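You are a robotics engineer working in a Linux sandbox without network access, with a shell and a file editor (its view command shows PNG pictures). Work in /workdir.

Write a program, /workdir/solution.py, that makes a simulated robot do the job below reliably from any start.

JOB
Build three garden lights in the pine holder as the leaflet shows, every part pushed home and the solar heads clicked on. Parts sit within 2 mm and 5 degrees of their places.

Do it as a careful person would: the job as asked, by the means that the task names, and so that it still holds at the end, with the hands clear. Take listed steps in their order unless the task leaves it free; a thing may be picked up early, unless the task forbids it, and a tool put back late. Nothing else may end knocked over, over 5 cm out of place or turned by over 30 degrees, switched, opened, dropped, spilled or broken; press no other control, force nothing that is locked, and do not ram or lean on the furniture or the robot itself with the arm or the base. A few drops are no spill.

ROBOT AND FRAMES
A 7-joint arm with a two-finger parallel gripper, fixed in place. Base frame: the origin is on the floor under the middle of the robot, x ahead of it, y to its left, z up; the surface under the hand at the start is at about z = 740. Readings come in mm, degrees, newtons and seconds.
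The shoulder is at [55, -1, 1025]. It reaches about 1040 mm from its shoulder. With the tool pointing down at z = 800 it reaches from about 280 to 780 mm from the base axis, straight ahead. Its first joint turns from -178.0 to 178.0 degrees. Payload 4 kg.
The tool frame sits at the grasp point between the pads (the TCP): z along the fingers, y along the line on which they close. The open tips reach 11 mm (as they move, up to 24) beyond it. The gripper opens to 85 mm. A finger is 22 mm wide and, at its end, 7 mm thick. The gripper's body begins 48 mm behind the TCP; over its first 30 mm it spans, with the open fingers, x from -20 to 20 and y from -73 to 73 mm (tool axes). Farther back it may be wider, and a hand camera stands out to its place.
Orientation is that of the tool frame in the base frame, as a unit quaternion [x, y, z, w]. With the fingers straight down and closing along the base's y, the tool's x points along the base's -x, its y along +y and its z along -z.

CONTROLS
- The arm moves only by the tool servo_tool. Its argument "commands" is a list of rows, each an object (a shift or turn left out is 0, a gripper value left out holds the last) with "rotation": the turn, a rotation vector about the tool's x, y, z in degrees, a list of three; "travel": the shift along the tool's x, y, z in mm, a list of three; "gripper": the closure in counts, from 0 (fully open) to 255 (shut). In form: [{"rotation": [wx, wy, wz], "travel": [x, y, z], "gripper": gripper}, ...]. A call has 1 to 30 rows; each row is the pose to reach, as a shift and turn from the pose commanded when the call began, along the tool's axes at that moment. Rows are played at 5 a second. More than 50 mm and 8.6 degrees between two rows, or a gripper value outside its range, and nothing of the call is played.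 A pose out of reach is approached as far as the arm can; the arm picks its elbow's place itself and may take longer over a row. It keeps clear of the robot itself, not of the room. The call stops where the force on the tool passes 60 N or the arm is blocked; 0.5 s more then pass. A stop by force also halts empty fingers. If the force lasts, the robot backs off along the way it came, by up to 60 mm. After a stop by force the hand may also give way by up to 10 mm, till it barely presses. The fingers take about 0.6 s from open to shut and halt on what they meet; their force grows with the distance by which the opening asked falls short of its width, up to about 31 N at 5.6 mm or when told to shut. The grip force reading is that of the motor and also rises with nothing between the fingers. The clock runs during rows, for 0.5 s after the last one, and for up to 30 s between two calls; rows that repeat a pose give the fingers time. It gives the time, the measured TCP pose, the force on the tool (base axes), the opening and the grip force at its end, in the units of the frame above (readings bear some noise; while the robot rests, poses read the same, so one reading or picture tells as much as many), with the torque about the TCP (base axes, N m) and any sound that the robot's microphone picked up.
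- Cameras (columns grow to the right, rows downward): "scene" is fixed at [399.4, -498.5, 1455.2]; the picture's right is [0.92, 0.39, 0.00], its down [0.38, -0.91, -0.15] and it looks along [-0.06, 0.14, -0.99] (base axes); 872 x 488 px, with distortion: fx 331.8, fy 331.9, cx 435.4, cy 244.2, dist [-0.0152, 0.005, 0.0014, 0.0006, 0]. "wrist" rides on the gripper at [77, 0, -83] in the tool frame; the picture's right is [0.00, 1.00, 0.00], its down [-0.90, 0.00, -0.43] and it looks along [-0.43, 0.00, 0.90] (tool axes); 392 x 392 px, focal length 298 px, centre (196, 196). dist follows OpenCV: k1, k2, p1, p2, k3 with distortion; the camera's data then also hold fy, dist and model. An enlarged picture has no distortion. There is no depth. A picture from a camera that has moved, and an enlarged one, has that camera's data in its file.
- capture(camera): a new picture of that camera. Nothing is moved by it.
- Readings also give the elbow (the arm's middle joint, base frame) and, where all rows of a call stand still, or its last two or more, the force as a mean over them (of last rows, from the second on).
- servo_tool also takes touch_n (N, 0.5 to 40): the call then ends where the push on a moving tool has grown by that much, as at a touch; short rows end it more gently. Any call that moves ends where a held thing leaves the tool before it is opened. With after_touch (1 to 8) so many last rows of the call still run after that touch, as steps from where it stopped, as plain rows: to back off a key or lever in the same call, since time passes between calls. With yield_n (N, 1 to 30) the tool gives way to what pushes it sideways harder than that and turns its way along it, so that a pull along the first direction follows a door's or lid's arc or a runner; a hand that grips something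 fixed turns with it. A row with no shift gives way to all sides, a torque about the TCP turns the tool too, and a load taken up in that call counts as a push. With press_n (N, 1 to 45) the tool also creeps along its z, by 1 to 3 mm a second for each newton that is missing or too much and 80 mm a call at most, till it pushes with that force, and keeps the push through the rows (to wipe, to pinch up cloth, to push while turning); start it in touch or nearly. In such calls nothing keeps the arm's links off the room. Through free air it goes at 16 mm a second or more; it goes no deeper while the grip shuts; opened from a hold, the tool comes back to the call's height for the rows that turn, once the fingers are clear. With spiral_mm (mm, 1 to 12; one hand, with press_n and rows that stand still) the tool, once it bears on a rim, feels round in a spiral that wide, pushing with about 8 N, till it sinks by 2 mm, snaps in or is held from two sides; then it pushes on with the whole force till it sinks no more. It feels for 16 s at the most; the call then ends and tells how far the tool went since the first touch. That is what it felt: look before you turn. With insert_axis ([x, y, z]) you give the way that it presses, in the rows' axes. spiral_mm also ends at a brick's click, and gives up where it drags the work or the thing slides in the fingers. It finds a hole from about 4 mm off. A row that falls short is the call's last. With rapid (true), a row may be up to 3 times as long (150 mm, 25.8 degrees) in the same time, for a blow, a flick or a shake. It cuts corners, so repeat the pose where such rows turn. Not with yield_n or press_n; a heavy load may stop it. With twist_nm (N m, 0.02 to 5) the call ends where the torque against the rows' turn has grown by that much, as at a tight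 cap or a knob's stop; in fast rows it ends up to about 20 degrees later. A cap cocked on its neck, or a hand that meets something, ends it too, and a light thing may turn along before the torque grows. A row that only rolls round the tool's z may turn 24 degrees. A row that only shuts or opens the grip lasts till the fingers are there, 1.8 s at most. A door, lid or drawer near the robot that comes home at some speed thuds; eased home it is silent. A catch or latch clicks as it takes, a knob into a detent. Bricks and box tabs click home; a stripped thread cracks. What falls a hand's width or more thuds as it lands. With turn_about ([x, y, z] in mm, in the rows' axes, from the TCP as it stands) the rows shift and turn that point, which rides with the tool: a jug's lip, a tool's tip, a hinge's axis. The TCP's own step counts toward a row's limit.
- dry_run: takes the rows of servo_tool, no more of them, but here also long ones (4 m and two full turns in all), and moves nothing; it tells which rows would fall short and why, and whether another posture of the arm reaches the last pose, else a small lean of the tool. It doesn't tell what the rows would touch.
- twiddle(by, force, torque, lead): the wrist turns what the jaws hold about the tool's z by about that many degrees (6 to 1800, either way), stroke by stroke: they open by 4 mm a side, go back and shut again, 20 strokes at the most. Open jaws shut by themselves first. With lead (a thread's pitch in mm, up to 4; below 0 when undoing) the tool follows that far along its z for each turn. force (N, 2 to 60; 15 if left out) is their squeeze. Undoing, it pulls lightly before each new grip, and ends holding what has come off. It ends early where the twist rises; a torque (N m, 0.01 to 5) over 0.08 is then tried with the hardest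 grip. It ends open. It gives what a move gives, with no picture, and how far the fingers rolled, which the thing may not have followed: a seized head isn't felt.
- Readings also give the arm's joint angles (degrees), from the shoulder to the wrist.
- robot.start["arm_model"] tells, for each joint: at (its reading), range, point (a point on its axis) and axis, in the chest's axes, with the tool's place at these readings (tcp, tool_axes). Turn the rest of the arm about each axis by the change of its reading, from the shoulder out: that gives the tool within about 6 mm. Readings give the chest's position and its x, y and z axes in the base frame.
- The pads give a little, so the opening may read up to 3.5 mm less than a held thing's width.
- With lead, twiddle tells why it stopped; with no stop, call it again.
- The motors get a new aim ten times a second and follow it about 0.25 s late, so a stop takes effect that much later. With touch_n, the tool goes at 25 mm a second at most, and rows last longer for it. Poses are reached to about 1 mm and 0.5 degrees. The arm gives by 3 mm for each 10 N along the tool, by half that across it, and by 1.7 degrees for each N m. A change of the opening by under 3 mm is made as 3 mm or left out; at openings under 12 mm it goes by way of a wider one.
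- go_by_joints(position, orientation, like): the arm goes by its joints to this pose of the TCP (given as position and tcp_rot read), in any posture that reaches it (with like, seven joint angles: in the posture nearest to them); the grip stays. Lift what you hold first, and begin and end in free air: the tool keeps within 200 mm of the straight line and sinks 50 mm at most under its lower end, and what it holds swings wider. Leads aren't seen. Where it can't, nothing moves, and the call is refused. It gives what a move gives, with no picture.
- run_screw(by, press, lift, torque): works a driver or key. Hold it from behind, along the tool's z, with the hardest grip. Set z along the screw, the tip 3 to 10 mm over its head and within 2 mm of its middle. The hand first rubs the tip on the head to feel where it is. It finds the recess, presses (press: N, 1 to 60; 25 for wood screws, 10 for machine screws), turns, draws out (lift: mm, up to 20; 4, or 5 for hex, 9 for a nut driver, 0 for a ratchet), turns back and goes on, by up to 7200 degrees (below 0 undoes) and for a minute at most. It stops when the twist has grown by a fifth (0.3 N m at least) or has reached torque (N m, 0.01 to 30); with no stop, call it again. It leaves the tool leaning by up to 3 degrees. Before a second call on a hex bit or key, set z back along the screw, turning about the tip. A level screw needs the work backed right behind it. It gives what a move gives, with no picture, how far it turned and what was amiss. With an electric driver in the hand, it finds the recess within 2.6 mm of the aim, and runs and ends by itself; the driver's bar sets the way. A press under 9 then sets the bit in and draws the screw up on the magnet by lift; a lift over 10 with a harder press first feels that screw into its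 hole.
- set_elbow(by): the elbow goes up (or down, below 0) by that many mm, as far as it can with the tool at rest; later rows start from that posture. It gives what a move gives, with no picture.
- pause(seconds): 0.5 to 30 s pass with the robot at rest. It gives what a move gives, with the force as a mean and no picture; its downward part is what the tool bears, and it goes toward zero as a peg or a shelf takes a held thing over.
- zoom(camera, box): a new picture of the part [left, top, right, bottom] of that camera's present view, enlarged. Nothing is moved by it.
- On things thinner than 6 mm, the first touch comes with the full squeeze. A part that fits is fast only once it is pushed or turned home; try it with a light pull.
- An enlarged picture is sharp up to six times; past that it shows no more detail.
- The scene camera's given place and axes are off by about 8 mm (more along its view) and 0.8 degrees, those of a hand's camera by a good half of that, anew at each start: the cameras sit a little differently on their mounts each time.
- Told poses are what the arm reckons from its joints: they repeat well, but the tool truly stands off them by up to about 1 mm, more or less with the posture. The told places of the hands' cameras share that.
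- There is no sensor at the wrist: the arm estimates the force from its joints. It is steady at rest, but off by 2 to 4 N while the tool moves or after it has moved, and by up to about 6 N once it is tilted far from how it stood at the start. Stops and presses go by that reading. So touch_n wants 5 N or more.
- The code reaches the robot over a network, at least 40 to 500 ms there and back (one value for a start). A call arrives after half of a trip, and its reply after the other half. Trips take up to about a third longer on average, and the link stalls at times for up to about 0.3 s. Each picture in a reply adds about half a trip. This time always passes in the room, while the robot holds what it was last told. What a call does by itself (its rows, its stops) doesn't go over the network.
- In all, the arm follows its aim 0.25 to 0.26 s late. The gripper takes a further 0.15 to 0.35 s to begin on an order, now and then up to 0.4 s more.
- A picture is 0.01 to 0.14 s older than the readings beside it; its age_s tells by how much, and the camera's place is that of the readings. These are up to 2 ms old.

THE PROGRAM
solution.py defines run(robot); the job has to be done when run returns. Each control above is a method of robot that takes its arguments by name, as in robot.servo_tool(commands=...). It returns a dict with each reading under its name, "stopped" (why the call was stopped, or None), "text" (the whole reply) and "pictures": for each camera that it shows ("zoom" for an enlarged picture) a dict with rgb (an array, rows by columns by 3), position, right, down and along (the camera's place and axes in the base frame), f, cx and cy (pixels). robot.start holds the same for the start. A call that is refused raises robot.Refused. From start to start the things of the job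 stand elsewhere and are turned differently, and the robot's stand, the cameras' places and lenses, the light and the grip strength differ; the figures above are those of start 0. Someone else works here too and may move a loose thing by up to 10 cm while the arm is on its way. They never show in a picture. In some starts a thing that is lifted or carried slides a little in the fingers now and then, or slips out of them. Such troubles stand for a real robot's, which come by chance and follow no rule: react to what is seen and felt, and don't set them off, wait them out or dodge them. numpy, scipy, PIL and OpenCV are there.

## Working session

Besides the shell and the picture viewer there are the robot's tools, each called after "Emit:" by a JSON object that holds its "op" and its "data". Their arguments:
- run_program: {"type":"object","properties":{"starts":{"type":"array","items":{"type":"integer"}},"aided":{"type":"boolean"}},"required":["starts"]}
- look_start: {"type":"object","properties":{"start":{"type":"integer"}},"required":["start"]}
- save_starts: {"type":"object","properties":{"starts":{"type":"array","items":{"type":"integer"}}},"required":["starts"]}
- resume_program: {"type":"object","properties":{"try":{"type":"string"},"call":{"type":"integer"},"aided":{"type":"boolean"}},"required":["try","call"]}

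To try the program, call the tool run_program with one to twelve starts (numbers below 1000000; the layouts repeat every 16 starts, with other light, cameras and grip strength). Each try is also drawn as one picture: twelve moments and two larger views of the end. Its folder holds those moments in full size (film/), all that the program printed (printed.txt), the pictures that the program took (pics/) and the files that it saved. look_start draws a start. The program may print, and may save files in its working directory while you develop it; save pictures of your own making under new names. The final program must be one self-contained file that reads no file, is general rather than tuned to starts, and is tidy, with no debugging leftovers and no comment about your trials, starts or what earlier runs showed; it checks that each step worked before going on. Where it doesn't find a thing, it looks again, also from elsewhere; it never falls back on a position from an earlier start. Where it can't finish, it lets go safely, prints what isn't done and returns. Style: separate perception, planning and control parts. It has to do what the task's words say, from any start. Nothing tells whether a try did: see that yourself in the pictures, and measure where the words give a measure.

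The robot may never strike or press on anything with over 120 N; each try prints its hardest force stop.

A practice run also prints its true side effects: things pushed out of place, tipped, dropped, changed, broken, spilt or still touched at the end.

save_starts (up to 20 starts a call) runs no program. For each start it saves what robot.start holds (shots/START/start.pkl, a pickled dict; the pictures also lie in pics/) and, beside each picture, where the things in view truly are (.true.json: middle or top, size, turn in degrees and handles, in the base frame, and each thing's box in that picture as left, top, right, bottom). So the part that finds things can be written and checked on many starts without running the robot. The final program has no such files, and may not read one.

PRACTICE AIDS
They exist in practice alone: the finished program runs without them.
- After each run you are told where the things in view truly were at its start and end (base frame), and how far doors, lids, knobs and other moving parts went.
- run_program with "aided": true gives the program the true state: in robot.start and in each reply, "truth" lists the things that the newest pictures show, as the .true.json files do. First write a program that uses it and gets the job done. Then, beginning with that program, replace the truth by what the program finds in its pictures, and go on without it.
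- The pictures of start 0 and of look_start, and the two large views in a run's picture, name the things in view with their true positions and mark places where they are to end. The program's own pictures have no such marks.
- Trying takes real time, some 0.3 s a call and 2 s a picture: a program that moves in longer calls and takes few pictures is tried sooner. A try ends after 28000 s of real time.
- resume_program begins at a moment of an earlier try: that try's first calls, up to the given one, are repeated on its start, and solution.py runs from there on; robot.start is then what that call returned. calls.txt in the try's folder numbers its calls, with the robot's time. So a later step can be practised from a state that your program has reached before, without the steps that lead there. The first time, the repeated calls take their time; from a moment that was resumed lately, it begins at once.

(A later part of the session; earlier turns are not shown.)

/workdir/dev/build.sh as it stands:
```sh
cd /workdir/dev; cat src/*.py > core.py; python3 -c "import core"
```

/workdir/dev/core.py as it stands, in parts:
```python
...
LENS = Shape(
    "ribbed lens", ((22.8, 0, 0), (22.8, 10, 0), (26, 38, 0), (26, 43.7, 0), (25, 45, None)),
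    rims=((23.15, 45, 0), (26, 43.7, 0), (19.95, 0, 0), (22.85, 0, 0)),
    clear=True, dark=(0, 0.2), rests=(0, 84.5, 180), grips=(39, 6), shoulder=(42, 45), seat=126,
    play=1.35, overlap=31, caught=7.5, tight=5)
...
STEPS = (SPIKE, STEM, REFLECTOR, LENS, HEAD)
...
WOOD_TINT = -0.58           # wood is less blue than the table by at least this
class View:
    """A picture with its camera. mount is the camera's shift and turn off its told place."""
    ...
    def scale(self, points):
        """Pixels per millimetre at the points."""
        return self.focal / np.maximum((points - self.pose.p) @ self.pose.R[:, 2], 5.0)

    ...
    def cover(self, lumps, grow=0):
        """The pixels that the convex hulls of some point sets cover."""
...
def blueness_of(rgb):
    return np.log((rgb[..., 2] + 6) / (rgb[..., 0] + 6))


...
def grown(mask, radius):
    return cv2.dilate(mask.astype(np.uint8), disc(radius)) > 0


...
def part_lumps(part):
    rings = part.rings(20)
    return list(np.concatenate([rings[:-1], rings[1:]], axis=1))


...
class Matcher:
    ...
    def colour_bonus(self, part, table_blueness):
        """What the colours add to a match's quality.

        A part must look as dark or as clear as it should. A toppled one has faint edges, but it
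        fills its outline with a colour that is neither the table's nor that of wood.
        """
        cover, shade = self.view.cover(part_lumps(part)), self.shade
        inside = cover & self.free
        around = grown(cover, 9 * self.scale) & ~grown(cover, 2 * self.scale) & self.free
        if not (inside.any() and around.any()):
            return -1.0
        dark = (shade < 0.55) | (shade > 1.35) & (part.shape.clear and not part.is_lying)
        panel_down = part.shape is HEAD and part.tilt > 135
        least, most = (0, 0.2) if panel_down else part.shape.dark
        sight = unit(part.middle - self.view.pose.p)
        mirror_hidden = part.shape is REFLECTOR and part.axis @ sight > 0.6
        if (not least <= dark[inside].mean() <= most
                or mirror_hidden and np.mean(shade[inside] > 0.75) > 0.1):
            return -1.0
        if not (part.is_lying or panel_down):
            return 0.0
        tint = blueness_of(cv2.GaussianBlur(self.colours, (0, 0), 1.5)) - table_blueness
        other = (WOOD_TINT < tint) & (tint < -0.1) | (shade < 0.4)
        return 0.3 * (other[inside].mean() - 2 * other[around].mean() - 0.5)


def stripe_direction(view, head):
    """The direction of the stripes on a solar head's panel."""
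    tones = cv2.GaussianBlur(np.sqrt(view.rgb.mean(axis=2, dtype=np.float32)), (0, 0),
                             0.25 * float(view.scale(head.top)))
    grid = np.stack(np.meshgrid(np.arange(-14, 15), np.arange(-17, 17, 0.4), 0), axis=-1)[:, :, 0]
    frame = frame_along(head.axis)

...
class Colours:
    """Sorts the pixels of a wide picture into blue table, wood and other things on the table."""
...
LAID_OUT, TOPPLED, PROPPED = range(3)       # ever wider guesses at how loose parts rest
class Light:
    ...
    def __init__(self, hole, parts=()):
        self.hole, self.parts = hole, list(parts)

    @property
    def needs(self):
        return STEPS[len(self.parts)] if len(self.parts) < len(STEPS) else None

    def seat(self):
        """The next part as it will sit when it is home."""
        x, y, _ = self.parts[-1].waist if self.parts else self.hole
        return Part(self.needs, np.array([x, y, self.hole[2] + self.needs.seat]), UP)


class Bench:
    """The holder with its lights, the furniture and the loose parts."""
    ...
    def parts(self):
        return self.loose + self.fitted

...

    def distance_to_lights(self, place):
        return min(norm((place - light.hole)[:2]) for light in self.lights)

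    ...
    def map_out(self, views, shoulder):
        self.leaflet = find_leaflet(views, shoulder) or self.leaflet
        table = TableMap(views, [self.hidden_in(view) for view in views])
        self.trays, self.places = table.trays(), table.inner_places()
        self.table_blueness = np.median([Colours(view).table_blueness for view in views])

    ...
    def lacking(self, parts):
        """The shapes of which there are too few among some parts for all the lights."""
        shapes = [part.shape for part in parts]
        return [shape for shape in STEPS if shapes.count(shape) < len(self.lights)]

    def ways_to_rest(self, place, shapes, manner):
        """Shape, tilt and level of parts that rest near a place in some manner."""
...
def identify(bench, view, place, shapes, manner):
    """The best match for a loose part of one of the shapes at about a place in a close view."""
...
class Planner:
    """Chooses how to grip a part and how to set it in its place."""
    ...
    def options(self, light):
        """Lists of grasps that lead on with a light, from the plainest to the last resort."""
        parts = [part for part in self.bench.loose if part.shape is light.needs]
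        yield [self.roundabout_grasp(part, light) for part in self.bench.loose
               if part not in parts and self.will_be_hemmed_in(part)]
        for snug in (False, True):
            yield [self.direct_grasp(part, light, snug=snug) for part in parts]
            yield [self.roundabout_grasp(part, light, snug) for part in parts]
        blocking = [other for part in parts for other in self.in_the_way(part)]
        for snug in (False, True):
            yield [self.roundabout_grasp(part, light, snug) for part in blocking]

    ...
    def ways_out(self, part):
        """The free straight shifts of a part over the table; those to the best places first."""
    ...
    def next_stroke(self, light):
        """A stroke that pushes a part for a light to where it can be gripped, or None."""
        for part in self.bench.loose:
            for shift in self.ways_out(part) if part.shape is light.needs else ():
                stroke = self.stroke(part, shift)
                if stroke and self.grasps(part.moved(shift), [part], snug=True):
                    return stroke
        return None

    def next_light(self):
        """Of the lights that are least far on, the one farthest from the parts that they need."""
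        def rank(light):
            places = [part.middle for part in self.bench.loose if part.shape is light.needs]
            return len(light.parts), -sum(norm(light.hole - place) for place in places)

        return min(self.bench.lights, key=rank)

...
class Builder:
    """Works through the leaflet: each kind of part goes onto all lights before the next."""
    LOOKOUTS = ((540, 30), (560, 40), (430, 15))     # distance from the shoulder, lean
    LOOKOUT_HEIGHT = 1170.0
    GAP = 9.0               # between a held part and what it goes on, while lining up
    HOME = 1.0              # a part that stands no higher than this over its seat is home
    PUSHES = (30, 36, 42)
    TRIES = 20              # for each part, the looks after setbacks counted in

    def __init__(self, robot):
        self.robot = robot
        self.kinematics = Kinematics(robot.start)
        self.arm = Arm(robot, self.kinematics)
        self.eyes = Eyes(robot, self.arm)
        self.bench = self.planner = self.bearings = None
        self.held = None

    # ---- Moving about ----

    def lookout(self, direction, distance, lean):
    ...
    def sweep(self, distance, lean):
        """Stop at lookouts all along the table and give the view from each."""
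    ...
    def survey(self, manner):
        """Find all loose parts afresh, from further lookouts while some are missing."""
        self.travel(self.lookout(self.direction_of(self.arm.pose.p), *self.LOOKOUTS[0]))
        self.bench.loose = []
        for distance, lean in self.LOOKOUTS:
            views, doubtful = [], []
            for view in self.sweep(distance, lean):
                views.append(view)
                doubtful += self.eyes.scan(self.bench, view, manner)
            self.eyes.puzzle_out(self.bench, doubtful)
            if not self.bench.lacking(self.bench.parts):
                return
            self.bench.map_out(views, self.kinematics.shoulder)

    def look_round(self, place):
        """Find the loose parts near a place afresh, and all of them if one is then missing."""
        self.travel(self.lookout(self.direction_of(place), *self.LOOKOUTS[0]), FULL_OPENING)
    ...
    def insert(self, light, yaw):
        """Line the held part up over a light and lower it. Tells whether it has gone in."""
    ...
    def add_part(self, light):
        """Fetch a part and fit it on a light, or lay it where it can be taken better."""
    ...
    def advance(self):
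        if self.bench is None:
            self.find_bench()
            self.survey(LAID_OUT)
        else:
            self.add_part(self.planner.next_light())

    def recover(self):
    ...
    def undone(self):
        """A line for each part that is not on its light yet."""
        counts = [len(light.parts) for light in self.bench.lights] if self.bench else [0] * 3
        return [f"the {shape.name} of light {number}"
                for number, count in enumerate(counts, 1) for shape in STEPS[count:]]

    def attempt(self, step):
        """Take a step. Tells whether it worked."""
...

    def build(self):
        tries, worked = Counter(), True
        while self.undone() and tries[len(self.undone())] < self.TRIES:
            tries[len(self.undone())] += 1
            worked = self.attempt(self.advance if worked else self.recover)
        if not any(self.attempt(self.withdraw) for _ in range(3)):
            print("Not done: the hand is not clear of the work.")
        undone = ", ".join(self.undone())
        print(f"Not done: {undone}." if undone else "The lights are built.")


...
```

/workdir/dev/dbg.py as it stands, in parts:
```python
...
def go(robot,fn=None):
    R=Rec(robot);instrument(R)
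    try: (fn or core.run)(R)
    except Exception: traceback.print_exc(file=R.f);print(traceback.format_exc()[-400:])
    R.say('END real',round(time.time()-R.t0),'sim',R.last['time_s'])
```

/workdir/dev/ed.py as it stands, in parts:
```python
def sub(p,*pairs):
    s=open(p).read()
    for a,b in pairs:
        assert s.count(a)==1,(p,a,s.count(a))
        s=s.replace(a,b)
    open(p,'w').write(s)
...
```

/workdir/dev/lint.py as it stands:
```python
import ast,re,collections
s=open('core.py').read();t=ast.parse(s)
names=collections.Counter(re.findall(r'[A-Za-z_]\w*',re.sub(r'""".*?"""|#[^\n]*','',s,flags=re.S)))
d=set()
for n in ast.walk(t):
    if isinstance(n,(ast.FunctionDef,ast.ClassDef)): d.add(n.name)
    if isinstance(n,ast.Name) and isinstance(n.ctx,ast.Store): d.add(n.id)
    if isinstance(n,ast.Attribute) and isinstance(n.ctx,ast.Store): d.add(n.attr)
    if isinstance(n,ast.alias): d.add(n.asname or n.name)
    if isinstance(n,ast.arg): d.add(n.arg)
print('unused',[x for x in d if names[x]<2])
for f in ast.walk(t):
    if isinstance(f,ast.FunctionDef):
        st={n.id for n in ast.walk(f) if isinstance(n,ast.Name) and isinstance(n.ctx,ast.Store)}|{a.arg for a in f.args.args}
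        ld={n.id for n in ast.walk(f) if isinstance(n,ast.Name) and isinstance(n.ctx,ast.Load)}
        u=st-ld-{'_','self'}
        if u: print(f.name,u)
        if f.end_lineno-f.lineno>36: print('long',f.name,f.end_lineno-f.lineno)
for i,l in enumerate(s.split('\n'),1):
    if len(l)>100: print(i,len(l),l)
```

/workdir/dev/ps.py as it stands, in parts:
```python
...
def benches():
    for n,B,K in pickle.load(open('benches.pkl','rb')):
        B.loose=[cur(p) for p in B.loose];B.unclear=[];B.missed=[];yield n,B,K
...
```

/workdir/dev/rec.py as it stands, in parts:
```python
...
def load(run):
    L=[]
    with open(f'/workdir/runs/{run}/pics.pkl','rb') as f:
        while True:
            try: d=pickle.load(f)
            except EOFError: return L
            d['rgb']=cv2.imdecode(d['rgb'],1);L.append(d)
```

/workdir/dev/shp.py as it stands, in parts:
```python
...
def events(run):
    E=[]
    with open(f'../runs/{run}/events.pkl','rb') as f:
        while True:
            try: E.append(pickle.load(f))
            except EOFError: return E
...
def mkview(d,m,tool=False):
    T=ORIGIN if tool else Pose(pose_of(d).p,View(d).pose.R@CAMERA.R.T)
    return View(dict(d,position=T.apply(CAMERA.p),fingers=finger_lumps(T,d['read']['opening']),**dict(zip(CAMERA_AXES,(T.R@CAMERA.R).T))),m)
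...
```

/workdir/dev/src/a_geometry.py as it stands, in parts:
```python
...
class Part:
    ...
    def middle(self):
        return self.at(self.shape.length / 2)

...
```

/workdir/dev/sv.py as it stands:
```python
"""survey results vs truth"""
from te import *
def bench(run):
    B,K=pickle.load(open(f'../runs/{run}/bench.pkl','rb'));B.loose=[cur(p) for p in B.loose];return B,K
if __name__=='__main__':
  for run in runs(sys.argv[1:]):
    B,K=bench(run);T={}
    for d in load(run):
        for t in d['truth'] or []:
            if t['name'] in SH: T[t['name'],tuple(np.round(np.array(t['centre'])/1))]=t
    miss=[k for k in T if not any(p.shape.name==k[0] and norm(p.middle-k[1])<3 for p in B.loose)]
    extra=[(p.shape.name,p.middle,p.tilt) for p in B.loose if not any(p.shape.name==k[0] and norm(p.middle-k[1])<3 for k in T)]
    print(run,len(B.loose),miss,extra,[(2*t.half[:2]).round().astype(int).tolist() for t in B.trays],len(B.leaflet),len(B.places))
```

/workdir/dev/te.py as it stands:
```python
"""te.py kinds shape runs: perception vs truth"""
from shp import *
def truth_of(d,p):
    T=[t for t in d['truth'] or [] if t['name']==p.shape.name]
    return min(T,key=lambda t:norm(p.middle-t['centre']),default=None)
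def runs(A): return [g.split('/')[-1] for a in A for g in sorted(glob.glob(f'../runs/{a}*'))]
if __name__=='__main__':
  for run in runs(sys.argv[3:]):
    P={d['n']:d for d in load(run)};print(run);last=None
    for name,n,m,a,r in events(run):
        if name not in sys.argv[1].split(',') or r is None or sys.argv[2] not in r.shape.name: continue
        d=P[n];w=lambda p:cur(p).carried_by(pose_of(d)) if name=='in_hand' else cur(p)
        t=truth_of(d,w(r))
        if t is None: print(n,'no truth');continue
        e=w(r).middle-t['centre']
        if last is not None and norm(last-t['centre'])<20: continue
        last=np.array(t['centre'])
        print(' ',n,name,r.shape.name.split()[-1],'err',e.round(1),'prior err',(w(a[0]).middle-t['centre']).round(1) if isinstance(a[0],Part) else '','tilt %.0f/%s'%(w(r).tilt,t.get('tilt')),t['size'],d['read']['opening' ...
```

```bash
cd /workdir/dev; cat dbg.py; grep -n "def events" -A12 te.py; grep -n "def truth_of" -A8 te.py
```

```text
"""dev instrumentation: logs what perception and planning return"""
import core,numpy as np,time,pickle,traceback
from core import *
from rec import Rec
np.set_printoptions(precision=1,suppress=True,linewidth=200)
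MAXREC=12
def fmt(x):
    if isinstance(x,Part): return f'<{x.shape.name.split()[-1]} m{x.middle} t{x.tilt:.1f} y{bearing(x.axis):.0f}>'
    if isinstance(x,Hold): return f'<hold c{x.cost:.0f} {fmt(x.pose)} {fmt(x.part)}>'
    if isinstance(x,Pose): return f'<{x.p} yaw{wrap(yaw_of(x)):.0f} lean{degrees(atan2(x.R[2,0],-x.R[2,2])):.0f}>'
    if isinstance(x,Match): return f'q{x.quality:.2f}{fmt(x.part)}'
    if isinstance(x,Light): return f'<light{x.hole} {len(x.parts)}>'
    if isinstance(x,(View,Bench)): return ''
    if isinstance(x,(tuple,list)): return ' '.join(fmt(y) for y in x)
    return str(x)
def instrument(R):
    ev=open('events.pkl','wb');best=[]
    def wrapm(cls,name,pre=False):
        f=getattr(cls,name,None)
        if f is None: return
        def g(self,*a,**k):
            if name=='recover':
                R.rec=R.__dict__.get('rec',0)+1
                if R.rec>MAXREC: raise RuntimeError('too many setbacks')
            if pre: R.say('>>',name,fmt(a))
            if cls is Eyes: R.tag=name;best.clear()
            t=time.process_time()
            try: r=f(self,*a,**k)
            except Setback as e: R.say('!!',name,e);raise
            if not pre or r is not None:
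                ex=''
                if cls is Eyes:
                    b=sorted(best,key=lambda m:-m.quality)
                    ex=' '.join(f'{m.part.shape.name.split()[-1]}{m.part.tilt:.0f}:{m.quality:.2f}' for m in b[:3])
                    pickle.dump((name,R.n,self.mount,a,r[0] if isinstance(r,tuple) else r),ev);ev.flush()
                R.say('  =',name,fmt(a),'->',fmt(r),ex,f'{time.process_time()-t:.1f}s')
            if name in('survey','look_round'): R.say('   loose',fmt(self.bench.loose))
            if name=='find_bench': R.mount=self.eyes.mount;R.say('   mount',self.eyes.mount.round(2).tolist(),fmt(self.bench.lights))
            return r
        setattr(cls,name,g)
    f0=Matcher.fits
    def fit(s,*a,**k): r=f0(s,*a,**k);best.append(r[0]);return r
    Matcher.fits=fit
    fi=core.identify
    def ident(bench,view,place,shapes,toppled):
        best.clear();t=time.process_time();r=fi(bench,view,place,shapes,toppled)
        b=sorted(best,key=lambda m:-m.quality)
        R.say('  = identify',toppled,place,'->',fmt(r),' '.join(f'{m.part.shape.name.split()[-1]}{m.part.tilt:.0f}:{m.quality:.2f}' for m in b[:3]),f'{time.process_time()-t:.1f}s')
        pickle.dump(('identify',view.picture['n'],R.mount,(place,toppled),r.part if r.quality>.48 else None),ev);ev.flush()
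        return r
    core.identify=ident
    for n in 'locate in_hand on_light find_near'.split(): wrapm(Eyes,n)
    for n in 'find_bench survey look_round fetch insert lay_over push_home finish recover choose_seating let_go inspect withdraw push_clear'.split(): wrapm(Builder,n,True)
    wrapm(Planner,'next_grasp');wrapm(Planner,'next_stroke')
def go(robot,fn=None):
    R=Rec(robot);instrument(R)
    try: (fn or core.run)(R)
    except Exception: traceback.print_exc(file=R.f);print(traceback.format_exc()[-400:])
    R.say('END real',round(time.time()-R.t0),'sim',R.last['time_s'])
3:def truth_of(d,p):
4-    T=[t for t in d['truth'] or [] if t['name']==p.shape.name]
5-    return min(T,key=lambda t:norm(p.middle-t['centre']),default=None)
6-def runs(A): return [g.split('/')[-1] for a in A for g in sorted(glob.glob(f'../runs/{a}*'))]
7-if __name__=='__main__':
8-  for run in runs(sys.argv[3:]):
9-    P={d['n']:d for d in load(run)};print(run);last=None
10-    for name,n,m,a,r in events(run):
11-        if name not in sys.argv[1].split(',') or r is None or sys.argv[2] not in r.shape.name: continue
```

```bash
cd /workdir/dev; cat > w1.py <<'E'
"""share of wood-coloured pixels inside identified parts, true against phantom"""
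from rp import *
import collections
D=collections.defaultdict(list)
for run in runs(['023','024','026','027','028','031','034','035']):
    try: L=load(run);E=events(run)
    except Exception as e: continue
    P={d['n']:d for d in L};W=[d for d in L if d['cam']=='wrist'][:5]
    if not W: continue
    tb=np.median([Colours(View(d)).table_blueness for d in W])
    for name,n,m,a,r in E:
        if name not in('identify','locate') or r is None or n not in P or not P[n]['truth']: continue
        if name=='identify' and a[1]==0 or name=='locate' and not cur(r).is_lying: continue
        d=P[n];v=mkview(d,m);p=cur(r);t=truth_of(d,p);ok=t is not None and norm(p.middle-t['centre'])<12
        col=cv2.GaussianBlur(v.rgb.astype(np.float32),(0,0),1.7);tint=blueness_of(col)-tb
        ins=v.cover(part_lumps(p))
        if not ins.any(): continue
        D[name,p.shape.name,bool(p.is_lying),bool(ok)].append((float((tint<WOOD_TINT)[ins].mean()),run,n,float(np.median(tint[ins]))))
for k in sorted(D):
    A=sorted(D[k]);print(*k,len(A),np.percentile([100*a[0] for a in A],[0,10,50,90,100]),[(a[1][-3:],a[2],round(a[0],2),round(a[3],2)) for a in (A[-3:] if k[3] else A[:2]+A[-2:])])
E
python3 w1.py 2>&1 | cut -c1-260
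```

```text
identify ground spike True True 70 [0.   0.   1.04 2.48 3.74] [('t77', 281, 0.03, -0.21), ('t93', 151, 0.04, -0.22), ('t78', 290, 0.04, -0.22)]
identify reflector base False False 1 [0. 0. 0. 0. 0.] [('121', 620, 0.0, -0.11), ('121', 620, 0.0, -0.11)]
identify reflector base False True 59 [ 0.    0.    6.17 15.95 17.18] [('t78', 278, 0.16, -0.22), ('t85', 240, 0.17, -0.21), ('t85', 221, 0.17, -0.21)]
identify reflector base True False 3 [0.   1.   5.02 6.64 7.05] [('t87', 212, 0.0, -0.19), ('121', 497, 0.05, -0.23), ('121', 497, 0.05, -0.23), ('121', 522, 0.07, -0.22)]
identify reflector base True True 34 [ 0.    0.    0.    3.11 29.42] [('t93', 208, 0.07, -0.22), ('t87', 213, 0.29, -0.24), ('t87', 93, 0.29, -0.24)]
identify ribbed lens False False 2 [1.89 2.04 2.66 3.27 3.42] [('t87', 211, 0.02, -0.22), ('t87', 678, 0.03, -0.23), ('t87', 211, 0.02, -0.22), ('t87', 678, 0.03, -0.23)]
identify ribbed lens False True 136 [0.   0.   0.   0.   4.04] [('t85', 242, 0.0, -0.06), ('t85', 224, 0.0, -0.06), ('t85', 292, 0.04, -0.05)]
identify ribbed lens True False 35 [ 0.   80.55 86.9  93.42 94.46] [('t85', 203, 0.0, -0.06), ('t77', 328, 0.02, -0.01), ('t85', 879, 0.94, -0.74), ('t85', 975, 0.94, -0.74)]
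identify ribbed lens True True 53 [ 0.    0.    0.    0.   16.24] [('136', 634, 0.09, -0.21), ('136', 616, 0.1, -0.21), ('136', 625, 0.16, -0.21)]
identify solar head False True 155 [ 0.    0.    0.    0.   18.92] [('t90', 83, 0.07, -0.17), ('t91', 75, 0.11, -0.2), ('t87', 220, 0.19, -0.23)]
identify solar head True False 10 [0.   0.   0.   0.22 2.18] [('t77', 285, 0.0, -0.21), ('t78', 467, 0.0, -0.11), ('129', 679, 0.0, -0.12), ('t87', 678, 0.02, -0.23)]
identify solar head True True 55 [0. 0. 0. 0. 0.] [('t86', 988, 0.0, -0.02), ('t89', 94, 0.0, -0.21), ('t89', 1069, 0.0, -0.03)]
identify steel stem False True 63 [ 0.    0.   57.   66.93 76.29] [('t85', 238, 0.75, -0.7), ('t85', 255, 0.76, -0.72), ('t85', 237, 0.76, -0.71)]
locate ground spike True True 365 [ 0.    0.61  2.54  5.66 11.84] [('t78', 352, 0.07, -0.26), ('121', 73, 0.07, -0.29), ('t92', 164, 0.12, -0.24)]
locate reflector base True True 51 [0.   0.   0.   1.57 5.52] [('137', 370, 0.03, -0.23), ('t93', 478, 0.03, -0.22), ('137', 361, 0.06, -0.23)]
locate ribbed lens True False 5 [73.36 74.09 88.55 89.6  90.14] [('t85', 783, 0.73, -0.74), ('t85', 832, 0.75, -0.76), ('143', 715, 0.89, -0.76), ('143', 724, 0.9, -0.77)]
locate ribbed lens True True 45 [ 0.    0.    0.    0.   12.23] [('136', 683, 0.0, -0.11), ('139', 622, 0.0, -0.09), ('t87', 144, 0.12, -0.23)]
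locate solar head True True 140 [0.   0.   0.   0.   1.89] [('129', 823, 0.0, -0.11), ('t78', 942, 0.0, -0.12), ('t77', 945, 0.02, -0.08)]
```

```bash
cd /workdir/dev; python3 - <<'E'
s=open('w1.py').read()
s=s.replace("if not ins.any(): continue","if not ins.any() or not p.is_lying: continue\n        sc=float(v.scale(p.middle));ar=grown(ins,9*sc)&~grown(ins,2*sc)&~v.cover(v.picture['fingers'],3)\n        if not ar.any(): continue")
s=s.replace("float((tint<WOOD_TINT)[ins].mean())","float((tint<WOOD_TINT)[ins].mean()-(tint<WOOD_TINT)[ar].mean())")
open('w2.py','w').write(s)
E
python3 w2.py 2>&1 | cut -c1-230; grep -n 'is_lying\|is_propped' -A3 src/a_geometry.py | head -30; grep -n '^SPIKE\|^STEM\|^REFLECTOR\|^LENS\|^HEAD' -A7 src/a_geometry.py | head -60
```

```text
identify ground spike True True 70 [-99.61 -99.17 -98.17   0.     0.  ] [('t87', 200, 0.0, -0.21), ('t89', 220, 0.0, -0.2), ('t90', 337, 0.0, -0.2)]
identify reflector base True False 3 [-22.96 -22.28 -19.52  -3.9    0.  ] [('121', 522, -0.23, -0.22), ('121', 497, -0.2, -0.23), ('121', 497, -0.2, -0.23), ('t87', 212, 0.0, -0.19)]
identify reflector base True True 34 [-22.96 -18.41   0.     0.15   6.68] [('104', 499, 0.01, -0.21), ('137', 356, 0.03, -0.22), ('t93', 208, 0.07, -0.22)]
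identify ribbed lens True False 35 [-28.31  43.16  61.56  65.78  69.44] [('t77', 328, -0.28, -0.01), ('t85', 203, 0.0, -0.06), ('143', 710, 0.68, -0.73), ('143', 617, 0.69, -0.73)]
identify ribbed lens True True 53 [-16.31  -1.1    0.     0.     0.  ] [('139', 607, 0.0, -0.16), ('139', 611, 0.0, -0.16), ('139', 611, 0.0, -0.16)]
identify solar head True False 10 [-10.69  -1.07   0.     0.     0.  ] [('t87', 678, -0.11, -0.23), ('t77', 285, 0.0, -0.21), ('129', 679, 0.0, -0.12), ('129', 679, 0.0, -0.12)]
identify solar head True True 55 [0. 0. 0. 0. 0.] [('t86', 988, 0.0, -0.02), ('t89', 94, 0.0, -0.21), ('t89', 1069, 0.0, -0.03)]
locate ground spike True True 365 [-99.79 -98.95 -96.79 -84.92   0.  ] [('t89', 262, 0.0, -0.22), ('t90', 340, 0.0, -0.21), ('t90', 351, 0.0, -0.22)]
locate reflector base True True 51 [-32.73 -15.68   0.     0.35   5.52] [('104', 513, 0.02, -0.22), ('137', 370, 0.03, -0.23), ('137', 361, 0.06, -0.23)]
locate ribbed lens True False 5 [46.44 47.14 66.84 67.67 68.04] [('t85', 832, 0.46, -0.76), ('t85', 783, 0.48, -0.74), ('143', 715, 0.67, -0.76), ('143', 724, 0.68, -0.77)]
locate ribbed lens True True 45 [-22.52   0.     0.     0.     5.9 ] [('t94', 621, 0.0, -0.2), ('139', 622, 0.0, -0.09), ('t87', 144, 0.06, -0.23)]
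locate solar head True True 140 [-24.67   0.     0.     0.     1.89] [('t89', 1167, 0.0, -0.08), ('129', 812, 0.0, -0.05), ('t77', 945, 0.02, -0.08)]
237:    def is_lying(self):
238-        return 45 < self.tilt < 135
239-
240-    @property
241:    def is_propped(self):
242-        """Whether it can only keep its tilt by leaning on something."""
243-        return all(abs(self.tilt - tilt) > 3 for tilt in self.shape.rests + (90,))
244-
175:SPIKE = Shape(
176-    "ground spike",
177-    ((0.8, 0, 1), (8, 32, 0), (8, 68, 0), (11.4, 68, 0), (11.4, 73, 0), (9, 73, 0))
178-    + dome(9, 86, 1),
179-    finned=68, slack=0.8, dark=(0.5, 1), rests=(84.5, 101),
180-    grips=(70, 84), shoulder=(0, 95), seat=-68, buried=68, play=5, overlap=68, caught=12)
181:STEM = Shape(
182-    "steel stem", ((10, 0, None), (10.4, 0.4, 0), (10.4, 99.4, 0), (10, 100, None)),
183-    rims=((9.45, 0, 1), (9.45, 100, 1)), rests=(0, 90), reversible=True,
184-    grips=(84, 50, 95), shoulder=(14, 100), seat=5, overlap=22, caught=17, tight=10)
185:REFLECTOR = Shape(
186-    "reflector base",
187-    dome(9, 9, -1) + ((9, 22, 1), (11, 22, 1), (23.9, 31.8, 1), (23.9, 43, 1), (19.6, 43, 1),
188-                      (19.6, 52.8, 1), (15, 52.8, 0), (1.2, 74, 0)),
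189-    rims=((15, 52.8, 0),), dark=(0.2, 1), rests=(0, 59.5, 90, 114, 131), grips=(37.5, 9),
190-    shoulder=(41, 43), seat=83, buried=22, overlap=22, caught=17, tight=10)
191:LENS = Shape(
192-    "ribbed lens", ((22.8, 0, 0), (22.8, 10, 0), (26, 38, 0), (26, 43.7, 0), (25, 45, None)),
193-    rims=((23.15, 45, 0), (26, 43.7, 0), (19.95, 0, 0), (22.85, 0, 0)),
194-    clear=True, dark=(0, 0.2), rests=(0, 84.5, 180), grips=(39, 6), shoulder=(42, 45), seat=126,
195-    play=1.35, overlap=31, caught=7.5, tight=5)
196:HEAD = Shape(
197-    "solar head", ((29.1, 0, 0), (29.15, 17.3, 0), (27.6, 20, 0)),
198-    rims=((24.6, 20, 1), (26.6, 0, 0)), rests=(0, 90, 180), grips=(11,),
199-    shoulder=(20, 20), seat=165, play=1.35, overlap=6, caught=3.2, tight=1.2)
200-STEPS = (SPIKE, STEM, REFLECTOR, LENS, HEAD)
201-
202-
203-@dataclass(frozen=True, eq=False)
```

```bash
cd /workdir/dev; cat ed.py; python3 - <<'EOF'
from ed import *
sub(B,
('''        A part must look as dark or as clear as it should. A toppled one has faint edges, but it
        fills its outline with a colour that is neither the table's nor that of wood.
''','''        A part must look as dark or as clear as it should, and not like the end of a piece of
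        wood. A toppled one has faint edges, but it fills its outline with a colour of its own.
'''),
('''        if (not least <= dark[inside].mean() <= most
                or mirror_hidden and np.mean(shade[inside] > 0.75) > 0.1):
            return -1.0
        if not (part.is_lying or panel_down):
            return 0.0
        tint = blueness_of(cv2.GaussianBlur(self.colours, (0, 0), 1.5)) - table_blueness
        other = (WOOD_TINT < tint) & (tint < -0.1) | (shade < 0.4)
''','''        tint = blueness_of(cv2.GaussianBlur(self.colours, (0, 0), 1.5)) - table_blueness
        wood = tint < WOOD_TINT
        wooden = wood[inside].mean() > wood[around].mean() + 0.28
        if (not least <= dark[inside].mean() <= most
                or mirror_hidden and np.mean(shade[inside] > 0.75) > 0.1
                or wooden and (part.is_lying or part.is_propped)):
            return -1.0
        if not (part.is_lying or panel_down):
            return 0.0
        other = ~wood & (tint < -0.1) | (shade < 0.4)
'''),
('''        self.hole, self.parts = hole, list(parts)

    @property
    def needs(self):
        return STEPS[len(self.parts)] if len(self.parts) < len(STEPS) else None
''','''        self.hole, self.parts, self.steps = hole, list(parts), STEPS

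    @property
    def needs(self):
        return self.steps[len(self.parts)] if len(self.parts) < len(self.steps) else None

    def give_up(self):
        self.steps = STEPS[:len(self.parts)]
'''),
('''    def distance_to_lights(self, place):
''','''    def parts_for(self, light):
        return [part for part in self.loose if part.shape is light.needs]

    def distance_to_lights(self, place):
'''),
('''        shapes = [part.shape for part in parts]
        return [shape for shape in STEPS if shapes.count(shape) < len(self.lights)]
''','''        shapes = [part.shape for part in parts]
        wanted = [shape for light in self.lights for shape in light.steps]
        return [shape for shape in STEPS if shapes.count(shape) < wanted.count(shape)]
'''))
sub(C,
('''        parts = [part for part in self.bench.loose if part.shape is light.needs]
''','''        parts = self.bench.parts_for(light)
'''),
('''        for part in self.bench.loose:
            for shift in self.ways_out(part) if part.shape is light.needs else ():
''','''        for part in self.bench.parts_for(light):
            for shift in self.ways_out(part):
'''),
('''            places = [part.middle for part in self.bench.loose if part.shape is light.needs]
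            return len(light.parts), -sum(norm(light.hole - place) for place in places)
''','''            ways = [norm(light.hole - part.middle) for part in self.bench.parts_for(light)]
            return light.needs is None, len(light.parts), -sum(ways)
'''))
sub(E,
('''    TRIES = 20              # for each part, the looks after setbacks counted in
''','''    TRIES = 20              # for each part, the looks after setbacks counted in
    SURVEYS = 4             # in a row that miss a part, before it counts as lost
'''),
('''        self.held = None

    # ---- Moving about''','''        self.held = None
        self.vain_surveys = 0

    # ---- Moving about'''),
('''            if not self.bench.lacking(self.bench.parts):
                return
            self.bench.map_out(views, self.kinematics.shoulder)
''','''            if not self.bench.lacking(self.bench.parts):
                self.vain_surveys = 0
                return
            self.bench.map_out(views, self.kinematics.shoulder)
        self.vain_surveys += 1
'''),
('''            self.survey(LAID_OUT)
        else:
            self.add_part(self.planner.next_light())
''','''            return self.survey(LAID_OUT)
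        light = self.planner.next_light()
        if self.held or self.bench.parts_for(light) or self.vain_surveys < self.SURVEYS:
            self.add_part(light)
        else:
            light.give_up()
'''),
('''    def build(self):
        tries, worked = Counter(), True
        while self.undone() and tries[len(self.undone())] < self.TRIES:
            tries[len(self.undone())] += 1
            worked = self.attempt(self.advance if worked else self.recover)
        if not any''','''    def work(self):
        """Build as far as it goes. A light that does not get on is given up."""
        tries, worked = Counter(), True
        while self.bench is None or any(light.needs for light in self.bench.lights):
            worked = self.attempt(self.advance if worked else self.recover)
            stage = len(self.undone())
            tries[stage] += 1
            if tries[stage] % self.TRIES == 0:
                if self.bench is None:
                    return
                self.planner.next_light().give_up()

    def build(self):
        self.work()
        if not any'''))
EOF
./build.sh; python3 lint.py
cat > w3.py <<'E'
"""replay identify for lens events (tiers 1, 2) that gave a part"""
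from rp import *
from ps import benches
BS={n:B for n,B,K in benches()}
for run in runs(sys.argv[1:]):
    L=load(run);E=events(run);P={d['n']:d for d in L};W=[d for d in L if d['cam']=='wrist'][:5]
    B=BS[int(run.split('start')[1])%16];B.loose=[];B.missed=[];B.table_blueness=np.median([Colours(View(d)).table_blueness for d in W]);k=0
    for name,n,m,a,r in E:
        if name!='identify' or r is None or 'lens' not in r.shape.name or not cur(r).is_lying or n>800: continue
        k+=1
        if k>8: break
        d=P[n];x=identify(B,mkview(d,m),a[0],[LENS],a[1]);t=truth_of(d,cur(r));ok=t is not None and norm(cur(r).middle-t['centre'])<12
        print(run[-3:],n,a[1],'true' if ok else 'phantom','now q%.2f'%x.quality,x.part and (x.part.middle.round(),round(x.part.tilt)),flush=True)
E
(python3 w3.py 035_start143 > /tmp/a.txt 2>&1 & python3 w3.py 035_start136 035_start139 > /tmp/b.txt 2>&1; wait); cat /tmp/a.txt /tmp/b.txt
```

```text
def sub(p,*pairs):
    s=open(p).read()
    for a,b in pairs:
        assert s.count(a)==1,(p,a,s.count(a))
        s=s.replace(a,b)
    open(p,'w').write(s)
def between(p,a,b,new):
    s=open(p).read();i=s.index(a);j=s.index(b,i) if b else len(s)
    open(p,'w').write(s[:i]+new+s[j:])
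A,B,C,D,E=['/workdir/dev/src/'+n+'.py' for n in 'a_geometry b_perception c_planning d_control e_job'.split()]
unused []
long calibrate 39
143 548 2 phantom now q0.00 None
143 617 2 phantom now q0.00 None
143 696 2 phantom now q0.09 (array([ 593., -365.,  792.]), 109)
143 709 2 phantom now q0.14 (array([ 593., -360.,  793.]), 150)
143 710 2 phantom now q0.00 None
136 561 1 true now q0.58 (array([ 467., -470.,  765.]), 85)
136 616 1 true now q0.74 (array([ 463., -470.,  765.]), 84)
136 625 1 true now q0.68 (array([ 460., -468.,  765.]), 84)
136 634 1 true now q0.75 (array([ 463., -470.,  765.]), 84)
136 649 1 true now q0.79 (array([ 390., -555.,  765.]), 85)
136 664 1 true now q0.55 (array([ 364., -603.,  765.]), 84)
136 664 1 true now q0.55 (array([ 364., -603.,  765.]), 84)
136 664 2 true now q0.61 (array([ 364., -602.,  766.]), 97)
139 607 1 true now q0.65 (array([ 448., -388.,  765.]), 85)
139 607 2 true now q0.61 (array([ 447., -388.,  764.]), 89)
139 611 1 true now q0.60 (array([ 448., -388.,  765.]), 84)
139 611 2 true now q0.56 (array([ 448., -388.,  763.]), 89)
```

```bash
cd /workdir/dev; sed -n '496,506p' ../runs/035_start143/calls.txt | cut -c1-120; grep -n 'mount\|>> finish' ../runs/035_start143/log.txt | head -12 | cut -c1-220; cat wrap.py; sed -n 1,30p ps.py
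```

```text
496 771.3 s zoom
497 776.1 s go_by_joints
498 777.4 s pause
499 779.3 s servo_tool
500 781.7 s go_by_joints
501 783.7 s servo_tool
502 785.0 s pause
503 785.2 s capture
504 785.7 s zoom
505 787.9 s go_by_joints
506 788.9 s go_by_joints
19:   mount [-2.8, 1.35, -2.2, 0.39, -0.05, -0.09] <light[ 554.9 -259.9  814.9] 0> <light[ 555.  -149.9  814.9] 0> <light[555.1 -39.9 814.9] 0>
100:>> finish <light[ 554.9 -259.9  814.9] 0> <spike m[ 556.9 -256.3  795.4] t0.0 y16>
146:>> finish <light[ 555.  -149.9  814.9] 0> <spike m[ 555.  -150.   794.5] t0.0 y-2>
191:>> finish <light[555.1 -39.9 814.9] 0> <spike m[554.3 -38.5 794.2] t0.0 y175>
245:>> finish <light[ 554.9 -259.9  814.9] 1> <stem m[ 554.3 -259.1  868.8] t0.1 y176>
296:>> finish <light[ 555.  -149.9  814.9] 1> <stem m[ 554.5 -149.3  868.3] t0.1 y169>
347:>> finish <light[555.1 -39.9 814.9] 1> <stem m[554.7 -39.6 869.1] t0.1 y176>
402:>> finish <light[555.1 -39.9 814.9] 2> <base m[555.  -39.5 935.4] t0.1 y-8>
456:>> finish <light[ 555.  -149.9  814.9] 2> <base m[ 555.3 -150.8  935.3] t0.1 y-3>
510:>> finish <light[ 554.9 -259.9  814.9] 2> <base m[ 555.2 -259.9  935.1] t0.0 y83>
561:>> finish <light[555.1 -39.9 814.9] 3> <lens m[554.8 -39.8 963.8] t0.3 y23>
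703:>> finish <light[ 555.  -149.9  814.9] 3> <lens m[ 555.  -150.5  962.9] t0.1 y-165>
import sys; sys.path.insert(0,'/workdir/dev')
import dbg
def run(robot): dbg.go(robot)
"""offline: worst-case graspability of each part"""
from sv import *
import time,dbg
def benches():
    for n,B,K in pickle.load(open('benches.pkl','rb')):
        B.loose=[cur(p) for p in B.loose];B.unclear=[];B.missed=[];yield n,B,K
def fill(B,levels):
    for l,k in zip(B.lights,levels):
        l.parts=[]
        for _ in range(k): l.parts.append(l.seat())
if __name__=='__main__':
  for n,B,K in benches():
    if len(sys.argv)>1 and str(n) not in sys.argv[1:]: continue
    P=Planner(K,B);out=[]
    for i,shape in enumerate(STEPS):
        for p in [p for p in B.loose if p.shape is shape]:
            cs=[];gs=[]
            if min(norm((p.middle-l.hole)[:2]) for l in B.lights)>110: continue
            for lv in ((0,0,0),(i,i,i),(i+1,)*3):
                fill(B,lv);g=P.grasps(p);cs.append(round(g[0].cost) if g else 999);gs.append(dbg.fmt(g[0].pose).split(']')[1] if g else '')
            if max(cs)>15: out.append(f'{shape.name.split()[-1]}{((p.middle-B.holder.pose.p)@B.holder.pose.R)[:2].round().astype(int).tolist()} r{norm(p.middle[:2]-K.shoulder[:2]):.0f} t{p.tilt:.0f} {cs} {gs[1:]}')
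    print(n,f'holder r{norm(B.holder.pose.p[:2]-K.shoulder[:2]):.0f} a{wrap(B.yaw-bearing(B.holder.pose.p-K.shoulder)):.0f}','; '.join(out),flush=True)
```

```bash
cd /workdir/dev; sed -i 's/B.unclear=\[\];B.missed=\[\];yield n,B,K/B.unclear=[];B.missed=[];B.lights=[Light(l.hole,l.parts) for l in B.lights];yield n,B,K/' ps.py; cat > wrap_r.py <<'E'
# resume test for 035_start143 call 503: restores what the program knew, then works on
import sys; sys.path.insert(0,'/workdir/dev')
import dbg
from core import *
def job(R):
    b=Builder(R)
    b.eyes.mount=R.mount=np.array([-2.8,1.35,-2.2,0.39,-0.05,-0.09])
    b.bench=Bench(np.array([[554.9,-259.9,814.9],[555,-149.9,814.9],[555.1,-39.9,814.9]]))
    for l,k in zip(b.bench.lights,(3,3,4)):
        for _ in range(k): l.parts.append(l.seat())
    b.bearings=np.array([-61.5,55.5])
    b.bench.map_out(list(b.sweep(*b.LOOKOUTS[0])),b.kinematics.shoulder)
    b.planner=Planner(b.kinematics,b.bench)
    b.survey(TOPPLED)
    b.build()
def run(robot): dbg.go(robot,job)
E
cp wrap_r.py ../solution.py
```

```text
(no output)
```

Emit:
{"op": "resume_program", "data": {"try": "035_start143", "call": 503, "aided": true}}

```text
start 143: the program ran to its end; ended at 1914 s after 478 calls; force stops 0; side effects: none; picture: runs/036_start143/film.png
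truly, at the start (base frame, mm): ground spike middle [400.0, 231.0, 773.0], turned -71.0 degrees; steel stem middle [532.0, 277.0, 802.0], turned -71.0 degrees; reflector base middle [450.0, -459.0, 777.0], turned -55.0 degrees; ribbed lens middle [373.0, -324.0, 762.0], turned -7.0 degrees; ground spike middle [423.0, 165.0, 773.0], turned -71.0 degrees; steel stem middle [556.0, 211.0, 802.0], turned -71.0 degrees; reflector base middle [474.0, -217.0, 777.0], turned 38.0 degrees; ribbed lens middle [377.0, -201.0, 762.0], turned 138.0 degrees; ground spike middle [447.0, 99.0, 773.0], turned -71.0 degrees; steel stem middle [579.0, 145.0, 802.0], turned -71.0 degrees; reflector base middle [729.0, -459.0, 777.0], turned -120.0 degrees; ribbed lens middle [493.0, -297.0, 762.0], turned 79.0 degrees; solar head middle [518.0, -613.0, 750.0], turned -68.0 degrees; solar head middle [648.0, -162.0, 750.0], turned -124.0 degrees; solar head middle [755.0, -346.0, 750.0], turned 47.0 degrees; parts board middle [476.0, 183.0, 756.0], turned -71.0 degrees
truly, at the end (base frame, mm): ground spike middle [555.0, -40.0, 794.0], turned 13.0 degrees; steel stem middle [555.0, -259.0, 870.0], turned -140.0 degrees; reflector base middle [555.0, -151.0, 935.0], turned -24.0 degrees; ground spike middle [555.0, -259.0, 794.0], turned -32.0 degrees; steel stem middle [555.0, -40.0, 870.0], turned -104.0 degrees; reflector base middle [555.0, -40.0, 935.0], turned 23.0 degrees; ribbed lens middle [555.0, -260.0, 963.0], turned 136.0 degrees; ground spike middle [554.0, -151.0, 794.0], turned -30.0 degrees; steel stem middle [555.0, -151.0, 870.0], turned -69.0 degrees; reflector base middle [555.0, -259.0, 935.0], turned -136.0 degrees; ribbed lens middle [555.0, -40.0, 963.0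], turned -166.0 degrees; solar head middle [554.0, -260.0, 990.0], turned -90.0 degrees; solar head middle [555.0, -40.0, 990.0], turned -90.0 degrees; solar head middle [755.0, -346.0, 750.0], turned 47.0 degrees
Setback: no ribbed lens could be gripped.
Setback: no ribbed lens could be gripped.
Setback: no ribbed lens could be gripped.
Not done: the ribbed lens of light 2, the solar head of light 2.
```

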